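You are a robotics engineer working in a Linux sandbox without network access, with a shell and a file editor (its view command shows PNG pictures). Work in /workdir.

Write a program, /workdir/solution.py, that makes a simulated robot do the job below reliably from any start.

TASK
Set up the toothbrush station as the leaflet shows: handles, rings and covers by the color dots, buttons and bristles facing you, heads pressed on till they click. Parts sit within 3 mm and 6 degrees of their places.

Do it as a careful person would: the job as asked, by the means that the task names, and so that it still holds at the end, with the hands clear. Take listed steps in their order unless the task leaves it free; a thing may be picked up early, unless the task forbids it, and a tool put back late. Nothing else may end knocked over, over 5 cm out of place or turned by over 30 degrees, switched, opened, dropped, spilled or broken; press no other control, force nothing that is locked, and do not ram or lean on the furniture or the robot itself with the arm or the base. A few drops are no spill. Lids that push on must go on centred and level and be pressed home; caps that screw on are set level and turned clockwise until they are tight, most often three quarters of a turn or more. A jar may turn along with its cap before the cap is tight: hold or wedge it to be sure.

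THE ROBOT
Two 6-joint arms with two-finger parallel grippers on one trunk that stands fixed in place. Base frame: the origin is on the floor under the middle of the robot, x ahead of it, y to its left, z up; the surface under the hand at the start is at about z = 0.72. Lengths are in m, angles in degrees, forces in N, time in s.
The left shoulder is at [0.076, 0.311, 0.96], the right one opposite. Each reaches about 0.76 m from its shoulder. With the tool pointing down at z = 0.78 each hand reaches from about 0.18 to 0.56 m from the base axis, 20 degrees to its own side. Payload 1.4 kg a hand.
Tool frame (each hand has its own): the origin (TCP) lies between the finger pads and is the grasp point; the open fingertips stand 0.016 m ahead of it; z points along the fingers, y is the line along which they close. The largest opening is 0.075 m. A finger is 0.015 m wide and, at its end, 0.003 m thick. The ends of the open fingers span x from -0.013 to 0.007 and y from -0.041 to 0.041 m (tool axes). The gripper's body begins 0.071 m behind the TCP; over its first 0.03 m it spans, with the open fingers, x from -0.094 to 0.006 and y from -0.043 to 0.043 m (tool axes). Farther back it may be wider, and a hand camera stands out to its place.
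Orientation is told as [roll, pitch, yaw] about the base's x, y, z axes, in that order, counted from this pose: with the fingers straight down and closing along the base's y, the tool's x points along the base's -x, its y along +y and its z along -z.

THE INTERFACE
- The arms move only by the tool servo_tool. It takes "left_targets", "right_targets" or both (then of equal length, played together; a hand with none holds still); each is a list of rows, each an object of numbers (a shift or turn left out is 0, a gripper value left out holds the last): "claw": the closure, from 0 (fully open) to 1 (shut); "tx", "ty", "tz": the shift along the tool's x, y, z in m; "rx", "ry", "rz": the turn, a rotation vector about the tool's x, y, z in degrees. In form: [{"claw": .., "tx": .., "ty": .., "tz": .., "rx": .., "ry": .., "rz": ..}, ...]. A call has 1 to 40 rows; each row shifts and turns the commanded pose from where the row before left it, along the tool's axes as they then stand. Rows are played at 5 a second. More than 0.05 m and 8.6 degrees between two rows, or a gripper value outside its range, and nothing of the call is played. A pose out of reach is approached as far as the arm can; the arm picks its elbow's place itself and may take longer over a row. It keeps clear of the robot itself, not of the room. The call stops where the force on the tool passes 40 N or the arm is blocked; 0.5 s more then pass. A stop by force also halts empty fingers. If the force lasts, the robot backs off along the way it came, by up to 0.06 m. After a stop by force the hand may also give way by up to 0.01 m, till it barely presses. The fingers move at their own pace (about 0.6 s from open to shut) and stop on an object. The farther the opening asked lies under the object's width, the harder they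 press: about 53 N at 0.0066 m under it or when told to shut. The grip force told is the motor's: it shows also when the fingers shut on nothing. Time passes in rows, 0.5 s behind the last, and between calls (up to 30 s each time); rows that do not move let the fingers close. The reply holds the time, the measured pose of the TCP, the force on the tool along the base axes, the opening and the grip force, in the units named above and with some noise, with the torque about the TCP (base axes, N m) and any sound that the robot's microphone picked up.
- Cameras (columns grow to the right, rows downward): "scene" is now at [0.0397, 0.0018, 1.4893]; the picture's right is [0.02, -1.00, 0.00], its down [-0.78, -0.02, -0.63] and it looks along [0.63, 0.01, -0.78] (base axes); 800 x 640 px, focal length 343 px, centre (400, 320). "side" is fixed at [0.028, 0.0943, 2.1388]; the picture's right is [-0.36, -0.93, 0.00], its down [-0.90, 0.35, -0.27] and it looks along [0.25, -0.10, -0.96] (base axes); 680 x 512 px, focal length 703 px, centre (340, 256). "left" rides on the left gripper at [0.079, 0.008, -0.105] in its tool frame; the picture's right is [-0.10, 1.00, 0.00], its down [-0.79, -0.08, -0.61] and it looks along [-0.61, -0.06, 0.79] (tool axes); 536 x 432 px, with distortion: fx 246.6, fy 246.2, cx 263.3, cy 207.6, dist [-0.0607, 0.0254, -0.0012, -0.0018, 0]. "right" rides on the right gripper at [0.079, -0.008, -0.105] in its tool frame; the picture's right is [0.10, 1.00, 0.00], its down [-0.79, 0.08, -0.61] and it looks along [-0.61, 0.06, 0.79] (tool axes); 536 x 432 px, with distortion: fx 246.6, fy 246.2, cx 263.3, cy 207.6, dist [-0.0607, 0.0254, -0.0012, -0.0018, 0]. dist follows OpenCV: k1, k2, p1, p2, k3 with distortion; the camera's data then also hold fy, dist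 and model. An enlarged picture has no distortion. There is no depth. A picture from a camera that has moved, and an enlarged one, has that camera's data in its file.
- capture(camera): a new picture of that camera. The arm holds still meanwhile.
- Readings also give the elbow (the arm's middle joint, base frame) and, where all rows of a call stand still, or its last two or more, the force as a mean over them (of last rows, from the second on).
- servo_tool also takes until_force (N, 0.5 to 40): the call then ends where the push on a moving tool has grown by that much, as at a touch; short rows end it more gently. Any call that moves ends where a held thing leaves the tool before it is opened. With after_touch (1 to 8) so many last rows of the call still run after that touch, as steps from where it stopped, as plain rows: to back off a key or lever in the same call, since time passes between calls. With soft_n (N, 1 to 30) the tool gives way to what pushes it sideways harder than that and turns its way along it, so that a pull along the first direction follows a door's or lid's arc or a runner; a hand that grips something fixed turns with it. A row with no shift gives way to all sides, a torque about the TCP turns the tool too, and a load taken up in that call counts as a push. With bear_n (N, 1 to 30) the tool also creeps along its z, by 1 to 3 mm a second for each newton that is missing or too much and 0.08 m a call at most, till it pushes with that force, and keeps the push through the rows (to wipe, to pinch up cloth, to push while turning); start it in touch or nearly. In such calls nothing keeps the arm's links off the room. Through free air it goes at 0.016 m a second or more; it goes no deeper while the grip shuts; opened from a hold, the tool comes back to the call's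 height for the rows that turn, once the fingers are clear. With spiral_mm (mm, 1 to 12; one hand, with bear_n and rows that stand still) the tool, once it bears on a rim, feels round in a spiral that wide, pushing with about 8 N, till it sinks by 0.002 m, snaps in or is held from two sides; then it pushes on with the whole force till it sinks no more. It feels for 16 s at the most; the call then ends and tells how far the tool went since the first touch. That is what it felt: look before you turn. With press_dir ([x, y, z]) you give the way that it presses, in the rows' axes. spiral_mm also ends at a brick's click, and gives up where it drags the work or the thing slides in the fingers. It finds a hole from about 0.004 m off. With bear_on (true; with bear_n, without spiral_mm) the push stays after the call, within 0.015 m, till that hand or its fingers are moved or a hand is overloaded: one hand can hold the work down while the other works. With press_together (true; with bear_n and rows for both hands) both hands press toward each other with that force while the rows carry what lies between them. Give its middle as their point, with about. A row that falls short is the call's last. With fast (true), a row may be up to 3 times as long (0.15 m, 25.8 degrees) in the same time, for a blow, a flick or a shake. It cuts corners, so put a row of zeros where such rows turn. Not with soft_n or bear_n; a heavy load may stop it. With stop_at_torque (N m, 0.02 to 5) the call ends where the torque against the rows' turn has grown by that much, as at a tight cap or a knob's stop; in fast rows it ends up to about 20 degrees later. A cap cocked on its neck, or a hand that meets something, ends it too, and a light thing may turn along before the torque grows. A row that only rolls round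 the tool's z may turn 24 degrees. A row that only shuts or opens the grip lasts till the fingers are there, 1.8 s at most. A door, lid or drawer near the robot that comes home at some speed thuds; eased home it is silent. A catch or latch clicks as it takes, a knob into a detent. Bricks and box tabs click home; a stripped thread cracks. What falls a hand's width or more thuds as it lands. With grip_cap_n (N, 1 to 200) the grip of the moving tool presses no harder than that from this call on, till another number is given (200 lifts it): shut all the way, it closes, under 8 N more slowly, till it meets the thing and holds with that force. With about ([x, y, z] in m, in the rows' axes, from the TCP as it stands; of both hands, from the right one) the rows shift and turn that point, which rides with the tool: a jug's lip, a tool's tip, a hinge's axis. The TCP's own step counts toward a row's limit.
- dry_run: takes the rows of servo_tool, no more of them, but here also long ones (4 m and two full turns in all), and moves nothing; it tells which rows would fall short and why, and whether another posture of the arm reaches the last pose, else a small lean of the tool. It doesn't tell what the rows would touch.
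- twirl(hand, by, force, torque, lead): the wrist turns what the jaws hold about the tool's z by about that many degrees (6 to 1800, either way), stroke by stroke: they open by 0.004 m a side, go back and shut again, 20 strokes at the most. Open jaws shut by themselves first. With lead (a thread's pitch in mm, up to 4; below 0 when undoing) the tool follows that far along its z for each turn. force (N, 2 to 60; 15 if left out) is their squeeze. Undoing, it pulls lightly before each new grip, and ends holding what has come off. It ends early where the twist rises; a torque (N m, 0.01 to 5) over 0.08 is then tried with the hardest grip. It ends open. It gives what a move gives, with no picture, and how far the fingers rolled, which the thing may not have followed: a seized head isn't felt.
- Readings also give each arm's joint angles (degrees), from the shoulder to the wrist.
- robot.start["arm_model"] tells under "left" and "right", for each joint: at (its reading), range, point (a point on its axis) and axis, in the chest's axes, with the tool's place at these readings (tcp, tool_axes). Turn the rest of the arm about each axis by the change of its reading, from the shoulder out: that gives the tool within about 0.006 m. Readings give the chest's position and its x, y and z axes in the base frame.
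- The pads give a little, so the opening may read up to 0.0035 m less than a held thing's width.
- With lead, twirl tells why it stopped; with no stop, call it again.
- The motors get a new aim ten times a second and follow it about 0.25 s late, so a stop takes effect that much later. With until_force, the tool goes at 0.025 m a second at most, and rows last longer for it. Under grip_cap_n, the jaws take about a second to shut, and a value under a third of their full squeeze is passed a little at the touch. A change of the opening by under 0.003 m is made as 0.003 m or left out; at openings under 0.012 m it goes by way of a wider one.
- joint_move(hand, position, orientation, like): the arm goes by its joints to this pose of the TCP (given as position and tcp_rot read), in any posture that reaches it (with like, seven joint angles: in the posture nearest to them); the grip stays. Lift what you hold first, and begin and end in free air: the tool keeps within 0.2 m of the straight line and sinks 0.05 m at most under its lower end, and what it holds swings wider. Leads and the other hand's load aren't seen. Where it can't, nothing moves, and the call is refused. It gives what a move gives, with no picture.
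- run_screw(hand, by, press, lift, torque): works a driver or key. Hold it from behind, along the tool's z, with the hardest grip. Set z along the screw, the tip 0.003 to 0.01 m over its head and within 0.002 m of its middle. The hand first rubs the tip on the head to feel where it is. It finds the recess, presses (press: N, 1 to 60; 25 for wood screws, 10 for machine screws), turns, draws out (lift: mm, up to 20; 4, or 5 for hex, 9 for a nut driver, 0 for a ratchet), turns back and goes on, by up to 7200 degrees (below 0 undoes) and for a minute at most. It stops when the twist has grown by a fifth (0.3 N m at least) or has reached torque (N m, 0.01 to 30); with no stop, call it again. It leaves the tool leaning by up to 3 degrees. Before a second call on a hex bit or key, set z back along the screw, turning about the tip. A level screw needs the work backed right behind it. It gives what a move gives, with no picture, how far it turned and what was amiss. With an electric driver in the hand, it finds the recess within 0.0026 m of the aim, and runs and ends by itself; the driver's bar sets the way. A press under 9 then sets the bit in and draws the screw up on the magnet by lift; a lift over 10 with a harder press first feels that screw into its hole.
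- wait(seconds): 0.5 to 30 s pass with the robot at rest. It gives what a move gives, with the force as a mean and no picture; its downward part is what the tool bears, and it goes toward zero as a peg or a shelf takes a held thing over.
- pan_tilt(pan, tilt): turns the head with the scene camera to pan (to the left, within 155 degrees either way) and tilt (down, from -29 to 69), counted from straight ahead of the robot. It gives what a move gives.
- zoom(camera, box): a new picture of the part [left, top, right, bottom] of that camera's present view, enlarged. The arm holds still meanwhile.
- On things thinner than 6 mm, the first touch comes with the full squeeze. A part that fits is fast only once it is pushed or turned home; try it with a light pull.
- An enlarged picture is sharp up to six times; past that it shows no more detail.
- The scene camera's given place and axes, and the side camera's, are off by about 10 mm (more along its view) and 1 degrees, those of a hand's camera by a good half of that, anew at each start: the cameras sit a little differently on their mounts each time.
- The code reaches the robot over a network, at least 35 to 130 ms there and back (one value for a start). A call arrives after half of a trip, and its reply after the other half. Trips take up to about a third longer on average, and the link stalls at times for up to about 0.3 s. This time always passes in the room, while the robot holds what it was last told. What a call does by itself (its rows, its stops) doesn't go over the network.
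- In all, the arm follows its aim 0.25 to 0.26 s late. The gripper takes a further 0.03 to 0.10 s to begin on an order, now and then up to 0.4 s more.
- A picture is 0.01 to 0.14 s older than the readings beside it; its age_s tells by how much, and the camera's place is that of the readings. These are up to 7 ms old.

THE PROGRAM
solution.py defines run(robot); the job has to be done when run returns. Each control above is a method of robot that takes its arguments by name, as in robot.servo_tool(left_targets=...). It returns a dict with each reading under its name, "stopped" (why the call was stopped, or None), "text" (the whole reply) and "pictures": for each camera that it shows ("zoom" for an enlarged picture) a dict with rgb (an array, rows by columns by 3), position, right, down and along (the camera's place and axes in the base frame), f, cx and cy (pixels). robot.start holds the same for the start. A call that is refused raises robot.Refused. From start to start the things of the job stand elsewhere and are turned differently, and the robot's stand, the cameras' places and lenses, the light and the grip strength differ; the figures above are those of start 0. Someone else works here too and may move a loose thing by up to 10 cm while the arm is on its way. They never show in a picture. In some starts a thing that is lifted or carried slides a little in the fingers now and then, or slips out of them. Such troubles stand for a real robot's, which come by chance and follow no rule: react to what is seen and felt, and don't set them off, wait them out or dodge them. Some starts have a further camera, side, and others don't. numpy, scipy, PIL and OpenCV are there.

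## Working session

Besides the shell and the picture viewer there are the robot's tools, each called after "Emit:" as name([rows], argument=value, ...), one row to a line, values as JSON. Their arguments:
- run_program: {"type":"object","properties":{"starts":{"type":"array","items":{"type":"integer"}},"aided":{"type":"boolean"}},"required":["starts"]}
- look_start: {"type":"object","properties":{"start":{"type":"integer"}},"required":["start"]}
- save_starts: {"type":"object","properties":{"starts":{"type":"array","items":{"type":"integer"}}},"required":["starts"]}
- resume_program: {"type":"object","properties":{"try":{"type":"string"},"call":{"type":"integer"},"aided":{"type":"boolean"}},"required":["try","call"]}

Start 0 reads:
time_s: 0.0
left_position: [0.2557, 0.4699, 1.0136]
left_tcp_rot: [0.8, 0.3, 0.6]
left_contact_force: [0.2, -0.2, -0.2]
left_torque: [0.03, -0.01, -0.01]
left_grip_width: 0.075
left_finger_force: 0.0
left_joint angles: [-34.9, 5.0, 0.0, 91.8, 83.1, 90.9, -34.3]
left_elbow: [0.0951, 0.325, 1.2231]
right_position: [0.2666, -0.4538, 0.9862]
right_tcp_rot: [-0.6, 0.9, -0.6]
right_contact_force: [0.2, 1.1, -0.6]
right_torque: [0.0, -0.01, -0.01]
right_grip_width: 0.075
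right_finger_force: 0.0
right_joint angles: [-31.1, 5.2, 0.0, 97.9, 77.3, 91.0, -30.4]
right_elbow: [0.098, -0.3231, 1.223]
chest position: [0.0, -0.0, 0.96]
chest axes: [[1.0, 0.0, 0.0], [0.0, 1.0, 0.0], [0.0, 0.0, 1.0]]
head pan, tilt: [1.2, 50.9]
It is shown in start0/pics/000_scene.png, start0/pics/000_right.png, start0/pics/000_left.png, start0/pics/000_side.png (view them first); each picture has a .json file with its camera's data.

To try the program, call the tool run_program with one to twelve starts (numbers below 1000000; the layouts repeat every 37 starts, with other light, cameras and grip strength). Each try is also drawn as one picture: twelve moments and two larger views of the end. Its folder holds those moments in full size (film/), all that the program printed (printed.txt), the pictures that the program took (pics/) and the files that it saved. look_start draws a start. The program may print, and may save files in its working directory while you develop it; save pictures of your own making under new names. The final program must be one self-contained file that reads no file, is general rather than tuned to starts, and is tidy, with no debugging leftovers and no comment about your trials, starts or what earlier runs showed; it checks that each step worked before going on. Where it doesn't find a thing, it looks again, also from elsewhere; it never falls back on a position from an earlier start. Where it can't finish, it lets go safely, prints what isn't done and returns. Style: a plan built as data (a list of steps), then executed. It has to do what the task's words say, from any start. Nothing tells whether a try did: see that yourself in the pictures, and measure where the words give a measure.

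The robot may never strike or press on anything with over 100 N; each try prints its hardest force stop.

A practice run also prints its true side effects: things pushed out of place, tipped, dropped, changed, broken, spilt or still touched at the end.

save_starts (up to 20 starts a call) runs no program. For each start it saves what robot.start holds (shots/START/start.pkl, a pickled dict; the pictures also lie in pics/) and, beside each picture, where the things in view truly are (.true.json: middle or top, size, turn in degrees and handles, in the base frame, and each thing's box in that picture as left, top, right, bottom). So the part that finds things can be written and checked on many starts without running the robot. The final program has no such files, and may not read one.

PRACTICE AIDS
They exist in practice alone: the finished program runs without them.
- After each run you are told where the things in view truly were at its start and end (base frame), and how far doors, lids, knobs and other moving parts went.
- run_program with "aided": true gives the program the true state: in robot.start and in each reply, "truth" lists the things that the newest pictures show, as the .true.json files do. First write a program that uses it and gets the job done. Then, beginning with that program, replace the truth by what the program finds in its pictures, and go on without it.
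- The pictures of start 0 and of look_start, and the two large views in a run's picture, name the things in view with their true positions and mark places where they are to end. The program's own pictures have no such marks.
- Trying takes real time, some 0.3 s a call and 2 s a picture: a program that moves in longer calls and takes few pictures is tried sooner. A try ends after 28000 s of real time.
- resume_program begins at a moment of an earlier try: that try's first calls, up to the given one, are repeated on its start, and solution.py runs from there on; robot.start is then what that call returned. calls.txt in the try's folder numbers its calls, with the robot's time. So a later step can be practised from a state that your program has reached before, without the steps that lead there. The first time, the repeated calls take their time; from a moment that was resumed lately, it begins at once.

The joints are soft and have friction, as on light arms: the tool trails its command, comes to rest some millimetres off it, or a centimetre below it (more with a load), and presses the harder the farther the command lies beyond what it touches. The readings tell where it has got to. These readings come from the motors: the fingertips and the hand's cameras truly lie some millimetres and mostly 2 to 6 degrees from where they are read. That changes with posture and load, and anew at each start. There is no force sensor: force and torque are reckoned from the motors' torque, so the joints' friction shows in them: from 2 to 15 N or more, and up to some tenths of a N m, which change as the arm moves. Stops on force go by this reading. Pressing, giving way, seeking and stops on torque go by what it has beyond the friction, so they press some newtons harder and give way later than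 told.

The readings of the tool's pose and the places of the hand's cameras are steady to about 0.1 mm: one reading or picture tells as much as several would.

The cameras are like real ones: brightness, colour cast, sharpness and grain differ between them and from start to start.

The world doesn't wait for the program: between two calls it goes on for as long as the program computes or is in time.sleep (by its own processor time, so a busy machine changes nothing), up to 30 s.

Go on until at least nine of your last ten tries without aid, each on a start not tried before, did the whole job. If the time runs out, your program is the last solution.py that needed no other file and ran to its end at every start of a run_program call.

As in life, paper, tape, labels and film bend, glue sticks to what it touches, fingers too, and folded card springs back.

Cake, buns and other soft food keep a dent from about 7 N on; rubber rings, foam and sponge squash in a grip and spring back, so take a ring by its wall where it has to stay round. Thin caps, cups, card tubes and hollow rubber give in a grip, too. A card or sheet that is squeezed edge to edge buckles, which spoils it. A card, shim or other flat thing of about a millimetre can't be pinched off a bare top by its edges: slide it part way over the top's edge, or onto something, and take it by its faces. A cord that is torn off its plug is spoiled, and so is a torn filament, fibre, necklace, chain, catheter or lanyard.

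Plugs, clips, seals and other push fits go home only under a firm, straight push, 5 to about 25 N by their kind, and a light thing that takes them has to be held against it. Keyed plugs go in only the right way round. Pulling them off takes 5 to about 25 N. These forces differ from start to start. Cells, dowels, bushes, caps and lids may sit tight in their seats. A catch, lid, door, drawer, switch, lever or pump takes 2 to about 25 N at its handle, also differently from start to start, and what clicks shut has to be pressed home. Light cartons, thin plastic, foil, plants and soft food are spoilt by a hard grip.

```bash
cd /workdir; ls -laR . | head -50; cat start0/pics/*.json; nproc; free -g; python3 -c "import numpy, scipy, cv2, PIL; print(numpy.__version__, scipy.__version__, cv2.__version__, PIL.__version__)"; python3 --version
```

```text
.:
total 16
drwxr-xr-x  4 agent agent 4096 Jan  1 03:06 .
drwxr-xr-x 22 root  root  4096 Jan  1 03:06 ..
drwxr-xr-x  2 agent agent 4096 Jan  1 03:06 pics
drwxr-xr-x  3 agent agent 4096 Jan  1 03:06 start0

./pics:
total 8
drwxr-xr-x 2 agent agent 4096 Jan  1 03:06 .
drwxr-xr-x 4 agent agent 4096 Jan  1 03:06 ..

./start0:
total 12
drwxr-xr-x 3 agent agent 4096 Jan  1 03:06 .
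drwxr-xr-x 4 agent agent 4096 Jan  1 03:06 ..
drwxr-xr-x 2 agent agent 4096 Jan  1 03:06 pics

./start0/pics:
total 2172
drwxr-xr-x 2 agent agent   4096 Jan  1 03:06 .
drwxr-xr-x 3 agent agent   4096 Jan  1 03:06 ..
-rw-r--r-- 1 agent agent    279 Jan  1  1970 000_left.json
-rw-r--r-- 1 agent agent 387755 Jan  1  1970 000_left.png
-rw-r--r-- 1 agent agent    279 Jan  1  1970 000_right.json
-rw-r--r-- 1 agent agent 331006 Jan  1  1970 000_right.png
-rw-r--r-- 1 agent agent    196 Jan  1  1970 000_scene.json
-rw-r--r-- 1 agent agent 891135 Jan  1  1970 000_scene.png
-rw-r--r-- 1 agent agent    198 Jan  1  1970 000_side.json
-rw-r--r-- 1 agent agent 585617 Jan  1  1970 000_side.png
{"position": [0.1755, 0.4751, 1.1192], "right": [0.0856, 0.9963, 0.0133], "down": [0.7917, -0.0762, 0.6062], "along": [0.6049, -0.0414, -0.7952], "f": 246.6, "cx": 263.3, "cy": 207.6, "fy": 246.2, "dist": [-0.0607, 0.0254, -0.0012, -0.0018, 0], "model": "radial", "age_s": 0.116}{"position": [0.1897, -0.4583, 1.0921], "right": [-0.0876, 0.9961, -0.0094], "down": [0.7972, 0.0758, 0.5989], "along": [0.5973, 0.045, -0.8008], "f": 246.6, "cx": 263.3, "cy": 207.6, "fy": 246.2, "dist": [-0.0607, 0.0254, -0.0012, -0.0018, 0], "model": "radial", "age_s": 0.107}{"position": [0.0397, 0.0018, 1.4893], "right": [0.0205, -0.9998, 0.0], "down": [-0.7756, -0.0159, -0.631], "along": [0.6309, 0.013, -0.7758], "f": 343.0, "cx": 400.0, "cy": 320.0, "age_s": 0.137}{"position": [0.028, 0.0943, 2.1388], "right": [-0.3606, -0.9327, 0.0], "down": [-0.8981, 0.3472, -0.2698], "along": [0.2517, -0.0973, -0.9629], "f": 703.4, "cx": 340.0, "cy": 256.0, "age_s": 0.133}2
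               total        used        free      shared  buff/cache   available
Mem:               3           0           3           0           0           3
Swap:              0           0           0
2.3.5 1.16.1 4.12.0 12.3.0
Python 3.13.15
```

View /workdir/start0/pics/000_scene.png

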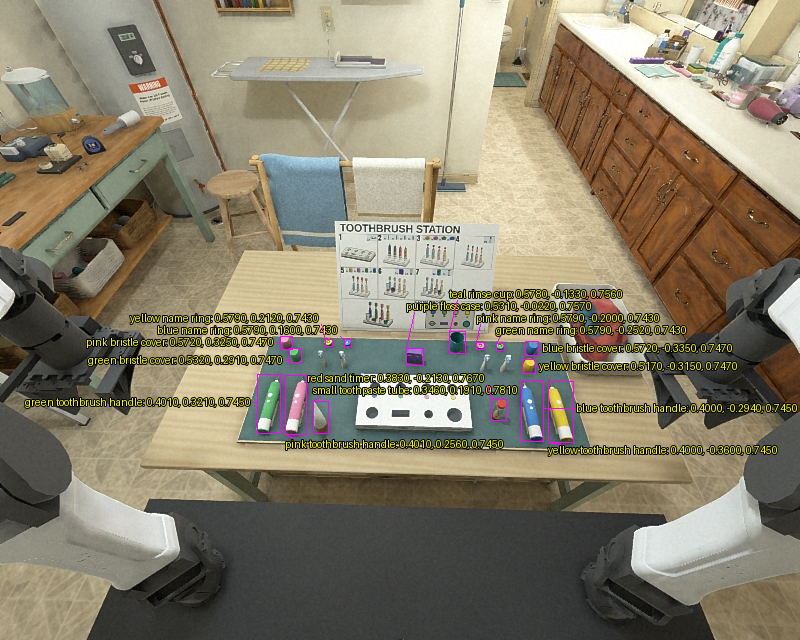

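View /workdir/start0/pics/000_right.png

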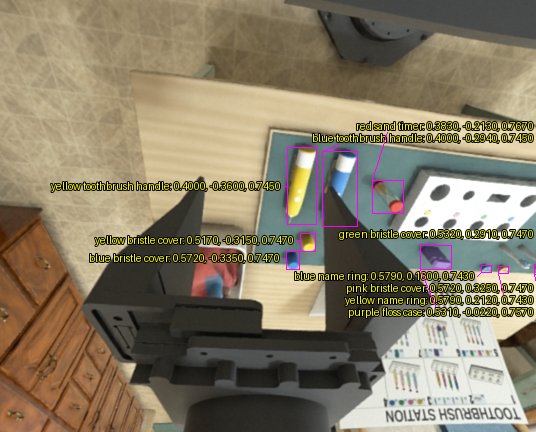

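View /workdir/start0/pics/000_left.png

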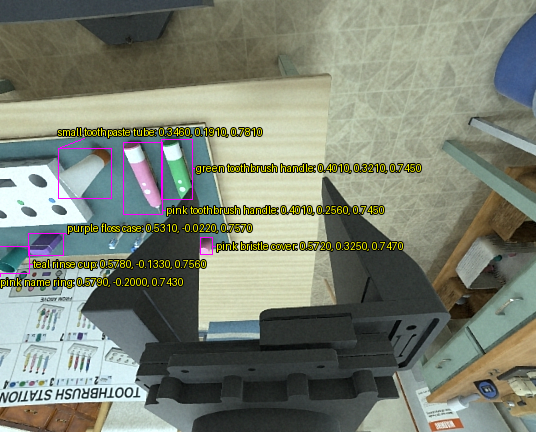

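View /workdir/start0/pics/000_side.png

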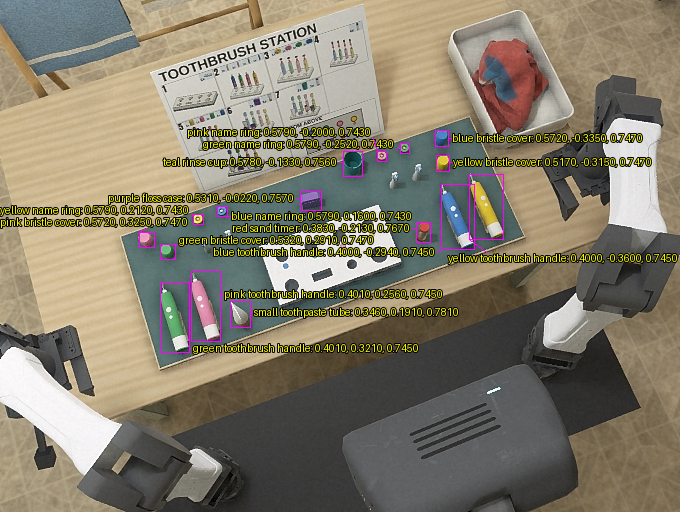

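```bash
cd /workdir; cat > solution.py <<'EOF'
import numpy as np, pickle
def run(robot):
    s = robot.start
    print({k:v for k,v in s.items() if k!='pictures'})
    print([m for m in dir(robot) if not m.startswith('_')])
    for box in ([325,215,510,340],[335,232,420,300],[415,232,500,300],[335,270,420,338],[415,270,500,338],[340,370,490,450],[230,320,390,450],[440,320,600,450]):
        r = robot.zoom(camera='scene', box=box)
        print(r['text'])
        z = r['pictures']['zoom']
        print({k:(v if k!='rgb' else v.shape) for k,v in z.items()})
EOF
```

```text
(no output)
```

Emit:
run_program(starts=[0], aided=true)

```text
start 0: the program ran to its end; ended at 1 s after 8 calls; force stops 0; side effects: none; picture: runs/001_start0/film.png
truly, at the start (base frame, m): blue toothbrush handle middle [0.4, -0.294, 0.745], turned -90.0 degrees; blue name ring middle [0.579, 0.16, 0.743], turned -90.0 degrees; blue bristle cover middle [0.572, -0.335, 0.747], turned 139.0 degrees; green toothbrush handle middle [0.401, 0.321, 0.745], turned -90.0 degrees; green name ring middle [0.579, -0.252, 0.743], turned -90.0 degrees; green bristle cover middle [0.532, 0.291, 0.747], turned 0.0 degrees; pink toothbrush handle middle [0.401, 0.256, 0.745], turned -90.0 degrees; pink name ring middle [0.579, -0.2, 0.743], turned -90.0 degrees; pink bristle cover middle [0.572, 0.325, 0.747], turned -90.0 degrees; yellow toothbrush handle middle [0.4, -0.36, 0.745], turned -90.0 degrees; yellow name ring middle [0.579, 0.212, 0.743], turned -90.0 degrees; yellow bristle cover middle [0.517, -0.315, 0.747], turned -90.0 degrees; small toothpaste tube middle [0.346, 0.191, 0.781], turned -169.0 degrees; purple floss case middle [0.531, -0.022, 0.757], turned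 -96.0 degrees; red sand timer middle [0.383, -0.213, 0.767], turned -122.0 degrees; teal rinse cup middle [0.578, -0.133, 0.756], turned -176.0 degrees
truly, at the end (base frame, m): blue toothbrush handle middle [0.4, -0.294, 0.745], turned -90.0 degrees; blue name ring middle [0.579, 0.16, 0.743], turned -90.0 degrees; blue bristle cover middle [0.572, -0.335, 0.747], turned 139.0 degrees; green toothbrush handle middle [0.401, 0.321, 0.745], turned -90.0 degrees; green name ring middle [0.579, -0.252, 0.743], turned -90.0 degrees; green bristle cover middle [0.532, 0.291, 0.747], turned 0.0 degrees; pink toothbrush handle middle [0.401, 0.256, 0.745], turned -90.0 degrees; pink name ring middle [0.579, -0.2, 0.743], turned -90.0 degrees; pink bristle cover middle [0.572, 0.325, 0.747], turned -90.0 degrees; yellow toothbrush handle middle [0.4, -0.36, 0.745], turned -90.0 degrees; yellow name ring middle [0.579, 0.212, 0.743], turned -90.0 degrees; yellow bristle cover middle [0.517, -0.315, 0.747], turned -90.0 degrees; small toothpaste tube middle [0.346, 0.191, 0.781], turned -169.0 degrees; purple floss case middle [0.531, -0.022, 0.757], turned -96.0 degrees; red sand timer middle [0.383, -0.213, 0.767], turned -122.0 degrees; teal rinse cup middle [0.578, -0.133, 0.756], turned -176.0 degrees
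0.0106, 0.9999, -0.0103], [-0.0158, -0.0101, -0.9998]]}}}
['Refused', 'start']
4.32 times; it has an f, cx and cy of its own
{'position': array([0.0397, 0.0018, 1.4893]), 'right': array([ 0.0205, -0.9998,  0.    ]), 'down': array([-0.7756, -0.0159, -0.631 ]), 'along': array([ 0.6309,  0.013 , -0.7758]), 'f': 1483.3, 'cx': 324.3, 'cy': 503.8, 'age_s': 0.14, 'rgb': (640, 800, 3)}
9.41 times; it has an f, cx and cy of its own
{'position': array([0.0397, 0.0018, 1.4893]), 'right': array([ 0.0205, -0.9998,  0.    ]), 'down': array([-0.7756, -0.0159, -0.631 ]), 'along': array([ 0.6309,  0.013 , -0.7758]), 'f': 3228.4, 'cx': 611.8, 'cy': 828.2, 'age_s': 0.11, 'rgb': (640, 800, 3)}
9.41 times; it has an f, cx and cy of its own
{'position': array([0.0397, 0.0018, 1.4893]), 'right': array([ 0.0205, -0.9998,  0.    ]), 'down': array([-0.7756, -0.0159, -0.631 ]), 'along': array([ 0.6309,  0.013 , -0.7758]), 'f': 3228.4, 'cx': -141.2, 'cy': 828.2, 'age_s': 0.136, 'rgb': (640, 800, 3)}
9.41 times; it has an f, cx and cy of its own
{'position': array([0.0397, 0.0018, 1.4893]), 'right': array([ 0.0205, -0.9998,  0.    ]), 'down': array([-0.7756, -0.0159, -0.631 ]), 'along': array([ 0.6309,  0.013 , -0.7758]), 'f': 3228.4, 'cx': 611.8, 'cy': 470.6, 'age_s': 0.13, 'rgb': (640, 800, 3)}
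9.41 times; it has an f, cx and cy of its own
{'position': array([0.0397, 0.0018, 1.4893]), 'right': array([ 0.0205, -0.9998,  0.    ]), 'down': array([-0.7756, -0.0159, -0.631 ]), 'along': array([ 0.6309,  0.013 , -0.7758]), 'f': 3228.4, 'cx': -141.2, 'cy': 470.6, 'age_s': 0.109, 'rgb': (640, 800, 3)}
5.33 times; it has an f, cx and cy of its own
{'position': array([0.0397, 0.0018, 1.4893]), 'right': array([ 0.0205, -0.9998,  0.    ]), 'down': array([-0.7756, -0.0159, -0.631 ]), 'along': array([ 0.6309,  0.013 , -0.7758]), 'f': 1829.4, 'cx': 320.0, 'cy': -160.0, 'age_s': 0.126, 'rgb': (640, 800, 3)}
4.92 times; it has an f, cx and cy of its own
{'position': array([0.0397, 0.0018, 1.4893]), 'right': array([ 0.0205, -0.9998,  0.    ]), 'down': array([-0.7756, -0.0159, -0.631 ]), 'along': array([ 0.6309,  0.013 , -0.7758]), 'f': 1688.7, 'cx': 843.1, 'cy': 0.0, 'age_s': 0.119, 'rgb': (640, 800, 3)}
4.92 times; it has an f, cx and cy of its own
{'position': array([0.0397, 0.0018, 1.4893]), 'right': array([ 0.0205, -0.9998,  0.    ]), 'down': array([-0.7756, -0.0159, -0.631 ]), 'along': array([ 0.6309,  0.013 , -0.7758]), 'f': 1688.7, 'cx': -190.8, 'cy': 0.0, 'age_s': 0.112, 'rgb': (640, 800, 3)}
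```

Emit:
save_starts(starts=[0,1,2,3,4,5,6,7,8,9,10,11])

```text
shots/0: start.pkl, pics/000_scene.true.json, pics/000_right.true.json, pics/000_left.true.json, pics/000_side.true.json
shots/1: start.pkl, pics/000_scene.true.json, pics/000_right.true.json, pics/000_left.true.json, pics/000_side.true.json
shots/2: start.pkl, pics/000_scene.true.json, pics/000_right.true.json, pics/000_left.true.json, pics/000_side.true.json
shots/3: start.pkl, pics/000_scene.true.json, pics/000_right.true.json, pics/000_left.true.json, pics/000_side.true.json
shots/4: start.pkl, pics/000_scene.true.json, pics/000_right.true.json, pics/000_left.true.json, pics/000_side.true.json
shots/5: start.pkl, pics/000_scene.true.json, pics/000_right.true.json, pics/000_left.true.json, pics/000_side.true.json
shots/6: start.pkl, pics/000_scene.true.json, pics/000_right.true.json, pics/000_left.true.json, pics/000_side.true.json
shots/7: start.pkl, pics/000_scene.true.json, pics/000_right.true.json, pics/000_left.true.json, pics/000_side.true.json
shots/8: start.pkl, pics/000_scene.true.json, pics/000_right.true.json, pics/000_left.true.json, pics/000_side.true.json
shots/9: start.pkl, pics/000_scene.true.json, pics/000_right.true.json, pics/000_left.true.json, pics/000_side.true.json
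shots/10: start.pkl, pics/000_scene.true.json, pics/000_right.true.json, pics/000_left.true.json, pics/000_side.true.json
shots/11: start.pkl, pics/000_scene.true.json, pics/000_right.true.json, pics/000_left.true.json, pics/000_side.true.json
```

```bash
cd /workdir; ls -R runs | head -60; cat runs/001_start0/printed.txt | head -c 6000; echo; cat runs/001_start0/calls.txt; cat shots/0/pics/000_scene.true.json
```

```text
runs:
001_start0

runs/001_start0:
calls.txt
film
film.png
pics
printed.txt
solution.py

runs/001_start0/film:
00_0s.png
01_0s.png
02_0s.png
03_0s.png
04_0s.png
05_0s.png
06_1s.png
07_1s.png
08_1s.png
09_1s.png
10_1s.png
11_1s.png

runs/001_start0/pics:
000_left.json
000_left.png
000_right.json
000_right.png
000_scene.json
000_scene.png
000_side.json
000_side.png
001_zoom.json
001_zoom.png
002_zoom.json
002_zoom.png
003_zoom.json
003_zoom.png
004_zoom.json
004_zoom.png
005_zoom.json
005_zoom.png
006_zoom.json
006_zoom.png
007_zoom.json
007_zoom.png
008_zoom.json
008_zoom.png
{'stopped': None, 'text': 'time_s: 0.0\nleft_position: [0.2557, 0.4699, 1.0136]\nleft_tcp_rot: [0.8, 0.3, 0.6]\nleft_contact_force: [0.2, -0.2, -0.2]\nleft_torque: [0.03, -0.01, -0.01]\nleft_grip_width: 0.075\nleft_finger_force: 0.0\nleft_joint angles: [-34.9, 5.0, 0.0, 91.8, 83.1, 90.9, -34.3]\nleft_elbow: [0.0951, 0.325, 1.2231]\nright_position: [0.2666, -0.4538, 0.9862]\nright_tcp_rot: [-0.6, 0.9, -0.6]\nright_contact_force: [0.2, 1.1, -0.6]\nright_torque: [0.0, -0.01, -0.01]\nright_grip_width: 0.075\nright_finger_force: 0.0\nright_joint angles: [-31.1, 5.2, 0.0, 97.9, 77.3, 91.0, -30.4]\nright_elbow: [0.098, -0.3231, 1.223]\nchest position: [0.0, -0.0, 0.96]\nchest axes: [[1.0, 0.0, 0.0], [0.0, 1.0, 0.0], [0.0, 0.0, 1.0]]\nhead pan, tilt: [1.2, 50.9]', 'time_s': 0.0, 'left_position':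 [0.2557, 0.4699, 1.0136], 'left_tcp_rot': [0.8, 0.3, 0.6], 'left_contact_force': [0.2, -0.2, -0.2], 'left_torque': [0.03, -0.01, -0.01], 'left_grip_width': 0.075, 'left_finger_force': 0.0, 'left_joint angles': [-34.9, 5.0, 0.0, 91.8, 83.1, 90.9, -34.3], 'left_elbow': [0.0951, 0.325, 1.2231], 'right_position': [0.2666, -0.4538, 0.9862], 'right_tcp_rot': [-0.6, 0.9, -0.6], 'right_contact_force': [0.2, 1.1, -0.6], 'right_torque': [0.0, -0.01, -0.01], 'right_grip_width': 0.075, 'right_finger_force': 0.0, 'right_joint angles': [-31.1, 5.2, 0.0, 97.9, 77.3, 91.0, -30.4], 'right_elbow': [0.098, -0.3231, 1.223], 'chest position': [0.0, -0.0, 0.96], 'chest axes': [[1.0, 0.0, 0.0], [0.0, 1.0, 0.0], [0.0, 0.0, 1.0]], 'head pan, tilt': [1.2, 50.9], 'truth': [{'name': 'blue toothbrush handle', 'centre': [0.4, -0.294, 0.745], 'size': [0.026, 0.026, 0.147], 'yaw': -90.0, 'tilt': 90, 'foot_top_z': [0.731, 0.759]}, {'name': 'blue name ring', 'centre': [0.579, 0.16, 0.743], 'size': [0.02, 0.02, 0.006], 'yaw': -90.0, 'tilt': 0, 'foot_top_z': [0.74, 0.746]}, {'name': 'blue bristle cover', 'centre': [0.572, -0.335, 0.747], 'size': [0.025, 0.025, 0.031], 'yaw': 139.0, 'tilt': 0, 'foot_top_z': [0.732, 0.763]}, {'name': 'green toothbrush handle', 'centre': [0.401, 0.321, 0.745], 'size': [0.026, 0.026, 0.147], 'yaw': -90.0, 'tilt': 90, 'foot_top_z': [0.731, 0.759]}, {'name': 'green name ring', 'centre': [0.579, -0.252, 0.743], 'size': [0.02, 0.02, 0.006], 'yaw': -90.0, 'tilt': 0, 'foot_top_z': [0.74, 0.746]}, {'name': 'green bristle cover', 'centre': [0.532, 0.291, 0.747], 'size': [0.025, 0.025, 0.031], 'yaw': 0.0, 'tilt': 0, 'foot_top_z': [0.732, 0.763]}, {'name': 'pink toothbrush handle', 'centre': [0.401, 0.256, 0.745], 'size': [0.026, 0.026, 0.147], 'yaw': -90.0, 'tilt': 90, 'foot_top_z': [0.731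, 0.759]}, {'name': 'pink name ring', 'centre': [0.579, -0.2, 0.743], 'size': [0.02, 0.02, 0.006], 'yaw': -90.0, 'tilt': 0, 'foot_top_z': [0.74, 0.746]}, {'name': 'pink bristle cover', 'centre': [0.572, 0.325, 0.747], 'size': [0.025, 0.025, 0.031], 'yaw': -90.0, 'tilt': 0, 'foot_top_z': [0.732, 0.763]}, {'name': 'yellow toothbrush handle', 'centre': [0.4, -0.36, 0.745], 'size': [0.026, 0.026, 0.147], 'yaw': -90.0, 'tilt': 90, 'foot_top_z': [0.732, 0.758]}, {'name': 'yellow name ring', 'centre': [0.579, 0.212, 0.743], 'size': [0.02, 0.02, 0.006], 'yaw': -90.0, 'tilt': 0, 'foot_top_z': [0.74, 0.746]}, {'name': 'yellow bristle cover', 'centre': [0.517, -0.315, 0.747], 'size': [0.025, 0.025, 0.031], 'yaw': -90.0, 'tilt': 0, 'foot_top_z': [0.732, 0.763]}, {'name': 'small toothpaste tube', 'centre': [0.346, 0.191, 0.781], 'size': [0.041, 0.028, 0.099], 'yaw': -169.0, 'tilt': 0, 'foot_top_z': [0.732, 0.831]}, {'name': 'purple floss case', 'centre': [0.531, -0.022, 0.757], 'size': [0.04, 0.016, 0.05], 'yaw': -96.0, 'tilt': 0, 'foot_top_z': [0.732, 0.782]}, {'name': 'red sand timer', 'centre': [0.383, -0.213, 0.767], 'size': [0.02, 0.02, 0.07], 'yaw': -122.0, 'tilt': 0, 'foot_top_z': [0.732, 0.802]}, {'name': 'teal rinse cup', 'centre': [0.578, -0.133, 0.756], 'size': [0.04, 0.04, 0.048], 'yaw': -176.0, 'tilt': 0, 'foot_top_z': [0.732, 0.78]}], 'arm_model': {'left': {'at': [-34.91, 4.98, 0.0, 91.77, 83.07, 90.88, -34.27], 'range': [[-148.0, 173.0], [-88.0, 118.0], [0.0, 0.0], [2.0, 175.0], [-88.0, 88.0], [2.0, 178.0], [-118.0, 118.0]], 'point': [[0.06, 0.3, -0.0409], [0.0764, 0.3114, 0.0], [0.0764, 0.3114, 0.0], [0.0952, 0.3245, 0.263], [0.3005, 0.4678, 0.2938], [0.3331, 0.4906, 0.2199], [0.3005, 0.4685, 0.1845]], 'axis': [[0.0, 0.0, -1.0], [-0.5723, 0.8201, 0.0], [0.0, 0.0, 0.0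], [-0.5723, 0.8201, 0.0], [-0.5723, 0.8201, 0.0], [0.8201, 0.5723, 0.0032], [0.0062, -0.0144, 0.9999]], 'slides': [False, False, False, False, False, False, False], 'tcp': [0.2557, 0.4699, 0.0538], 'tool_axes': [[-0.9999, -0.0112, 0.006], [-0.0111, 0.9998, 0.0145], [-0.0062, 0.0144, -0.9999]]}, 'right': {'at': [-31.05, 5.22, 0.0, 97.9, 77.35, 90.96, -30.44], 'range': [[-148.0, 173.0], [-88.0, 118.0], [0.0, 0.0], [2.0, 175.0], [-88.0, 88.0], [2.0, 178.0], [-118.0, 118.0]], 'point': [[0.06, -0.3, -0.0409], [0.0771, -0.3103, 0.0], [0.0771, -0.3103, 0.0], [0.0977, -0.3227, 0.2629], [0.3138, -0.4528, 0.2657], [0.3471, -0.4729, 0.1914], [0.3127, -0.4529, 0.1564]], 'axis': [[0.0, 0.0, 1.0], [0.5158, 0.8567, 0.0], [0.0, 0.0, 0.0], [0.5158, 0.8567, 0.0], [0.5158, 0.8567, 0.0], [-0.8567, 0.5158, 0.0083], [-0.0158, -0.0101, -0.9998]], 'slides': [False, False, False, False, False, False, False], 'tcp': [0.2667, -0.4537, 0.0261], 'tool_axes': [[-0.9998, 0.0108, 0.0157], [0.0106, 0.9999, -0.0103], [-0.0158, -0.0101, -0.9998]]}}}
['Refused', 'start']
4.32 times; it has an f, cx and cy of its own
{'position': array([0.0397, 0.0018, 1.4893]), 'right': array([ 0.0205, -0.9998,  0.    ]), 'down': array([-0.7756, -0.0159, -0.631 ]), 'along': array([ 0.6309,  0.013 , -0.7758]), 'f': 1483.3, 'cx': 324.3, 'cy': 503.8, 'age_s': 0.14, 'rgb': (640, 800, 3)}
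9.41 times; it has an f, cx and cy of its own
{'position': array([0.0397, 0.0018, 1.4893]), 'right': array([ 0.0205, -0.9998,  0.    ]), 'down': array([-0.7756, -0.0159, -0.631 ]), 'along': array([ 0.6309,  0.013 , -0.7758]), 'f': 3228.4, 'c
1 0.1 s zoom
2 0.1 s zoom
3 0.2 s zoom
4 0.3 s zoom
5 0.3 s zoom
6 0.4 s zoom
7 0.5 s zoom
8 0.5 s zoom
{"time_s": 0.0, "things": [{"name": "blue toothbrush handle", "centre": [0.4, -0.294, 0.745], "size": [0.026, 0.026, 0.147], "yaw": -90.0, "tilt": 90, "foot_top_z": [0.731, 0.759], "box": [521, 380, 543, 441]}, {"name": "blue name ring", "centre": [0.579, 0.16, 0.743], "size": [0.02, 0.02, 0.006], "yaw": -90.0, "tilt": 0, "foot_top_z": [0.74, 0.746], "box": [344, 339, 351, 346]}, {"name": "blue bristle cover", "centre": [0.572, -0.335, 0.747], "size": [0.025, 0.025, 0.031], "yaw": 139.0, "tilt": 0, "foot_top_z": [0.732, 0.763], "box": [525, 341, 538, 355]}, {"name": "green toothbrush handle", "centre": [0.401, 0.321, 0.745], "size": [0.026, 0.026, 0.147], "yaw": -90.0, "tilt": 90, "foot_top_z": [0.731, 0.759], "box": [257, 374, 280, 433]}, {"name": "green name ring", "centre": [0.579, -0.252, 0.743], "size": [0.02, 0.02, 0.006], "yaw": -90.0, "tilt": 0, "foot_top_z": [0.74, 0.746], "box": [496, 343, 504, 350]}, {"name": "green bristle cover", "centre": [0.532, 0.291, 0.747], "size": [0.025, 0.025, 0.031], "yaw": 0.0, "tilt": 0, "foot_top_z": [0.732, 0.763], "box": [289, 348, 301, 362]}, {"name": "pink toothbrush handle", "centre": [0.401, 0.256, 0.745], "size": [0.026, 0.026, 0.147], "yaw": -90.0, "tilt": 90, "foot_top_z": [0.731, 0.759], "box": [285, 375, 306, 434]}, {"name": "pink name ring", "centre": [0.579, -0.2, 0.743], "size": [0.02, 0.02, 0.006], "yaw": -90.0, "tilt": 0, "foot_top_z": [0.74, 0.746], "box": [476, 342, 484, 349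]}, {"name": "pink bristle cover", "centre": [0.572, 0.325, 0.747], "size": [0.025, 0.025, 0.031], "yaw": -90.0, "tilt": 0, "foot_top_z": [0.732, 0.763], "box": [280, 336, 292, 349]}, {"name": "yellow toothbrush handle", "centre": [0.4, -0.36, 0.745], "size": [0.026, 0.026, 0.147], "yaw": -90.0, "tilt": 90, "foot_top_z": [0.732, 0.758], "box": [548, 381, 573, 442]}, {"name": "yellow name ring", "centre": [0.579, 0.212, 0.743], "size": [0.02, 0.02, 0.006], "yaw": -90.0, "tilt": 0, "foot_top_z": [0.74, 0.746], "box": [325, 339, 332, 346]}, {"name": "yellow bristle cover", "centre": [0.517, -0.315, 0.747], "size": [0.025, 0.025, 0.031], "yaw": -90.0, "tilt": 0, "foot_top_z": [0.732, 0.763], "box": [522, 359, 535, 373]}, {"name": "small toothpaste tube", "centre": [0.346, 0.191, 0.781], "size": [0.041, 0.028, 0.099], "yaw": -169.0, "tilt": 0, "foot_top_z": [0.732, 0.831], "box": [313, 401, 328, 433]}, {"name": "purple floss case", "centre": [0.531, -0.022, 0.757], "size": [0.04, 0.016, 0.05], "yaw": -96.0, "tilt": 0, "foot_top_z": [0.732, 0.782], "box": [406, 348, 423, 365]}, {"name": "red sand timer", "centre": [0.383, -0.213, 0.767], "size": [0.02, 0.02, 0.07], "yaw": -122.0, "tilt": 0, "foot_top_z": [0.732, 0.802], "box": [491, 399, 506, 420]}, {"name": "teal rinse cup", "centre": [0.578, -0.133, 0.756], "size": [0.04, 0.04, 0.048], "yaw": -176.0, "tilt": 0, "foot_top_z": [0.732, 0.78], "box": [449, 331, 465, 353]}]}
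```

View /workdir/runs/001_start0/pics/001_zoom.png

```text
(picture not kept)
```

View /workdir/runs/001_start0/pics/006_zoom.png

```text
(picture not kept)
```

View /workdir/runs/001_start0/pics/007_zoom.png

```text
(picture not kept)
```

View /workdir/runs/001_start0/pics/008_zoom.png

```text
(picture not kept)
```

View /workdir/runs/001_start0/film.png

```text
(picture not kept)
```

```bash
cd /workdir; mkdir -p tmp; python3 -c "
from PIL import Image
ims=[Image.open(f'runs/001_start0/pics/00{i}_zoom.png') for i in (2,3,4,5)]
o=Image.new('RGB',(1600,1280))
for k,im in enumerate(ims): o.paste(im,((k%2)*800,(k//2)*640))
o.save('tmp/leaf.png')
o=Image.new('RGB',(1600,1500))
for k in range(12):
    im=Image.open(f'shots/{k}/pics/000_scene.png').crop((200,200,640,500)).resize((533,375),Image.LANCZOS)
    o.paste(im,((k%3)*533,(k//3)*375))
o.save('tmp/starts.png')
"; ls shots/1/pics
```

```text
000_left.json
000_left.png
000_left.true.json
000_right.json
000_right.png
000_right.true.json
000_scene.json
000_scene.png
000_scene.true.json
000_side.json
000_side.png
000_side.true.json
```

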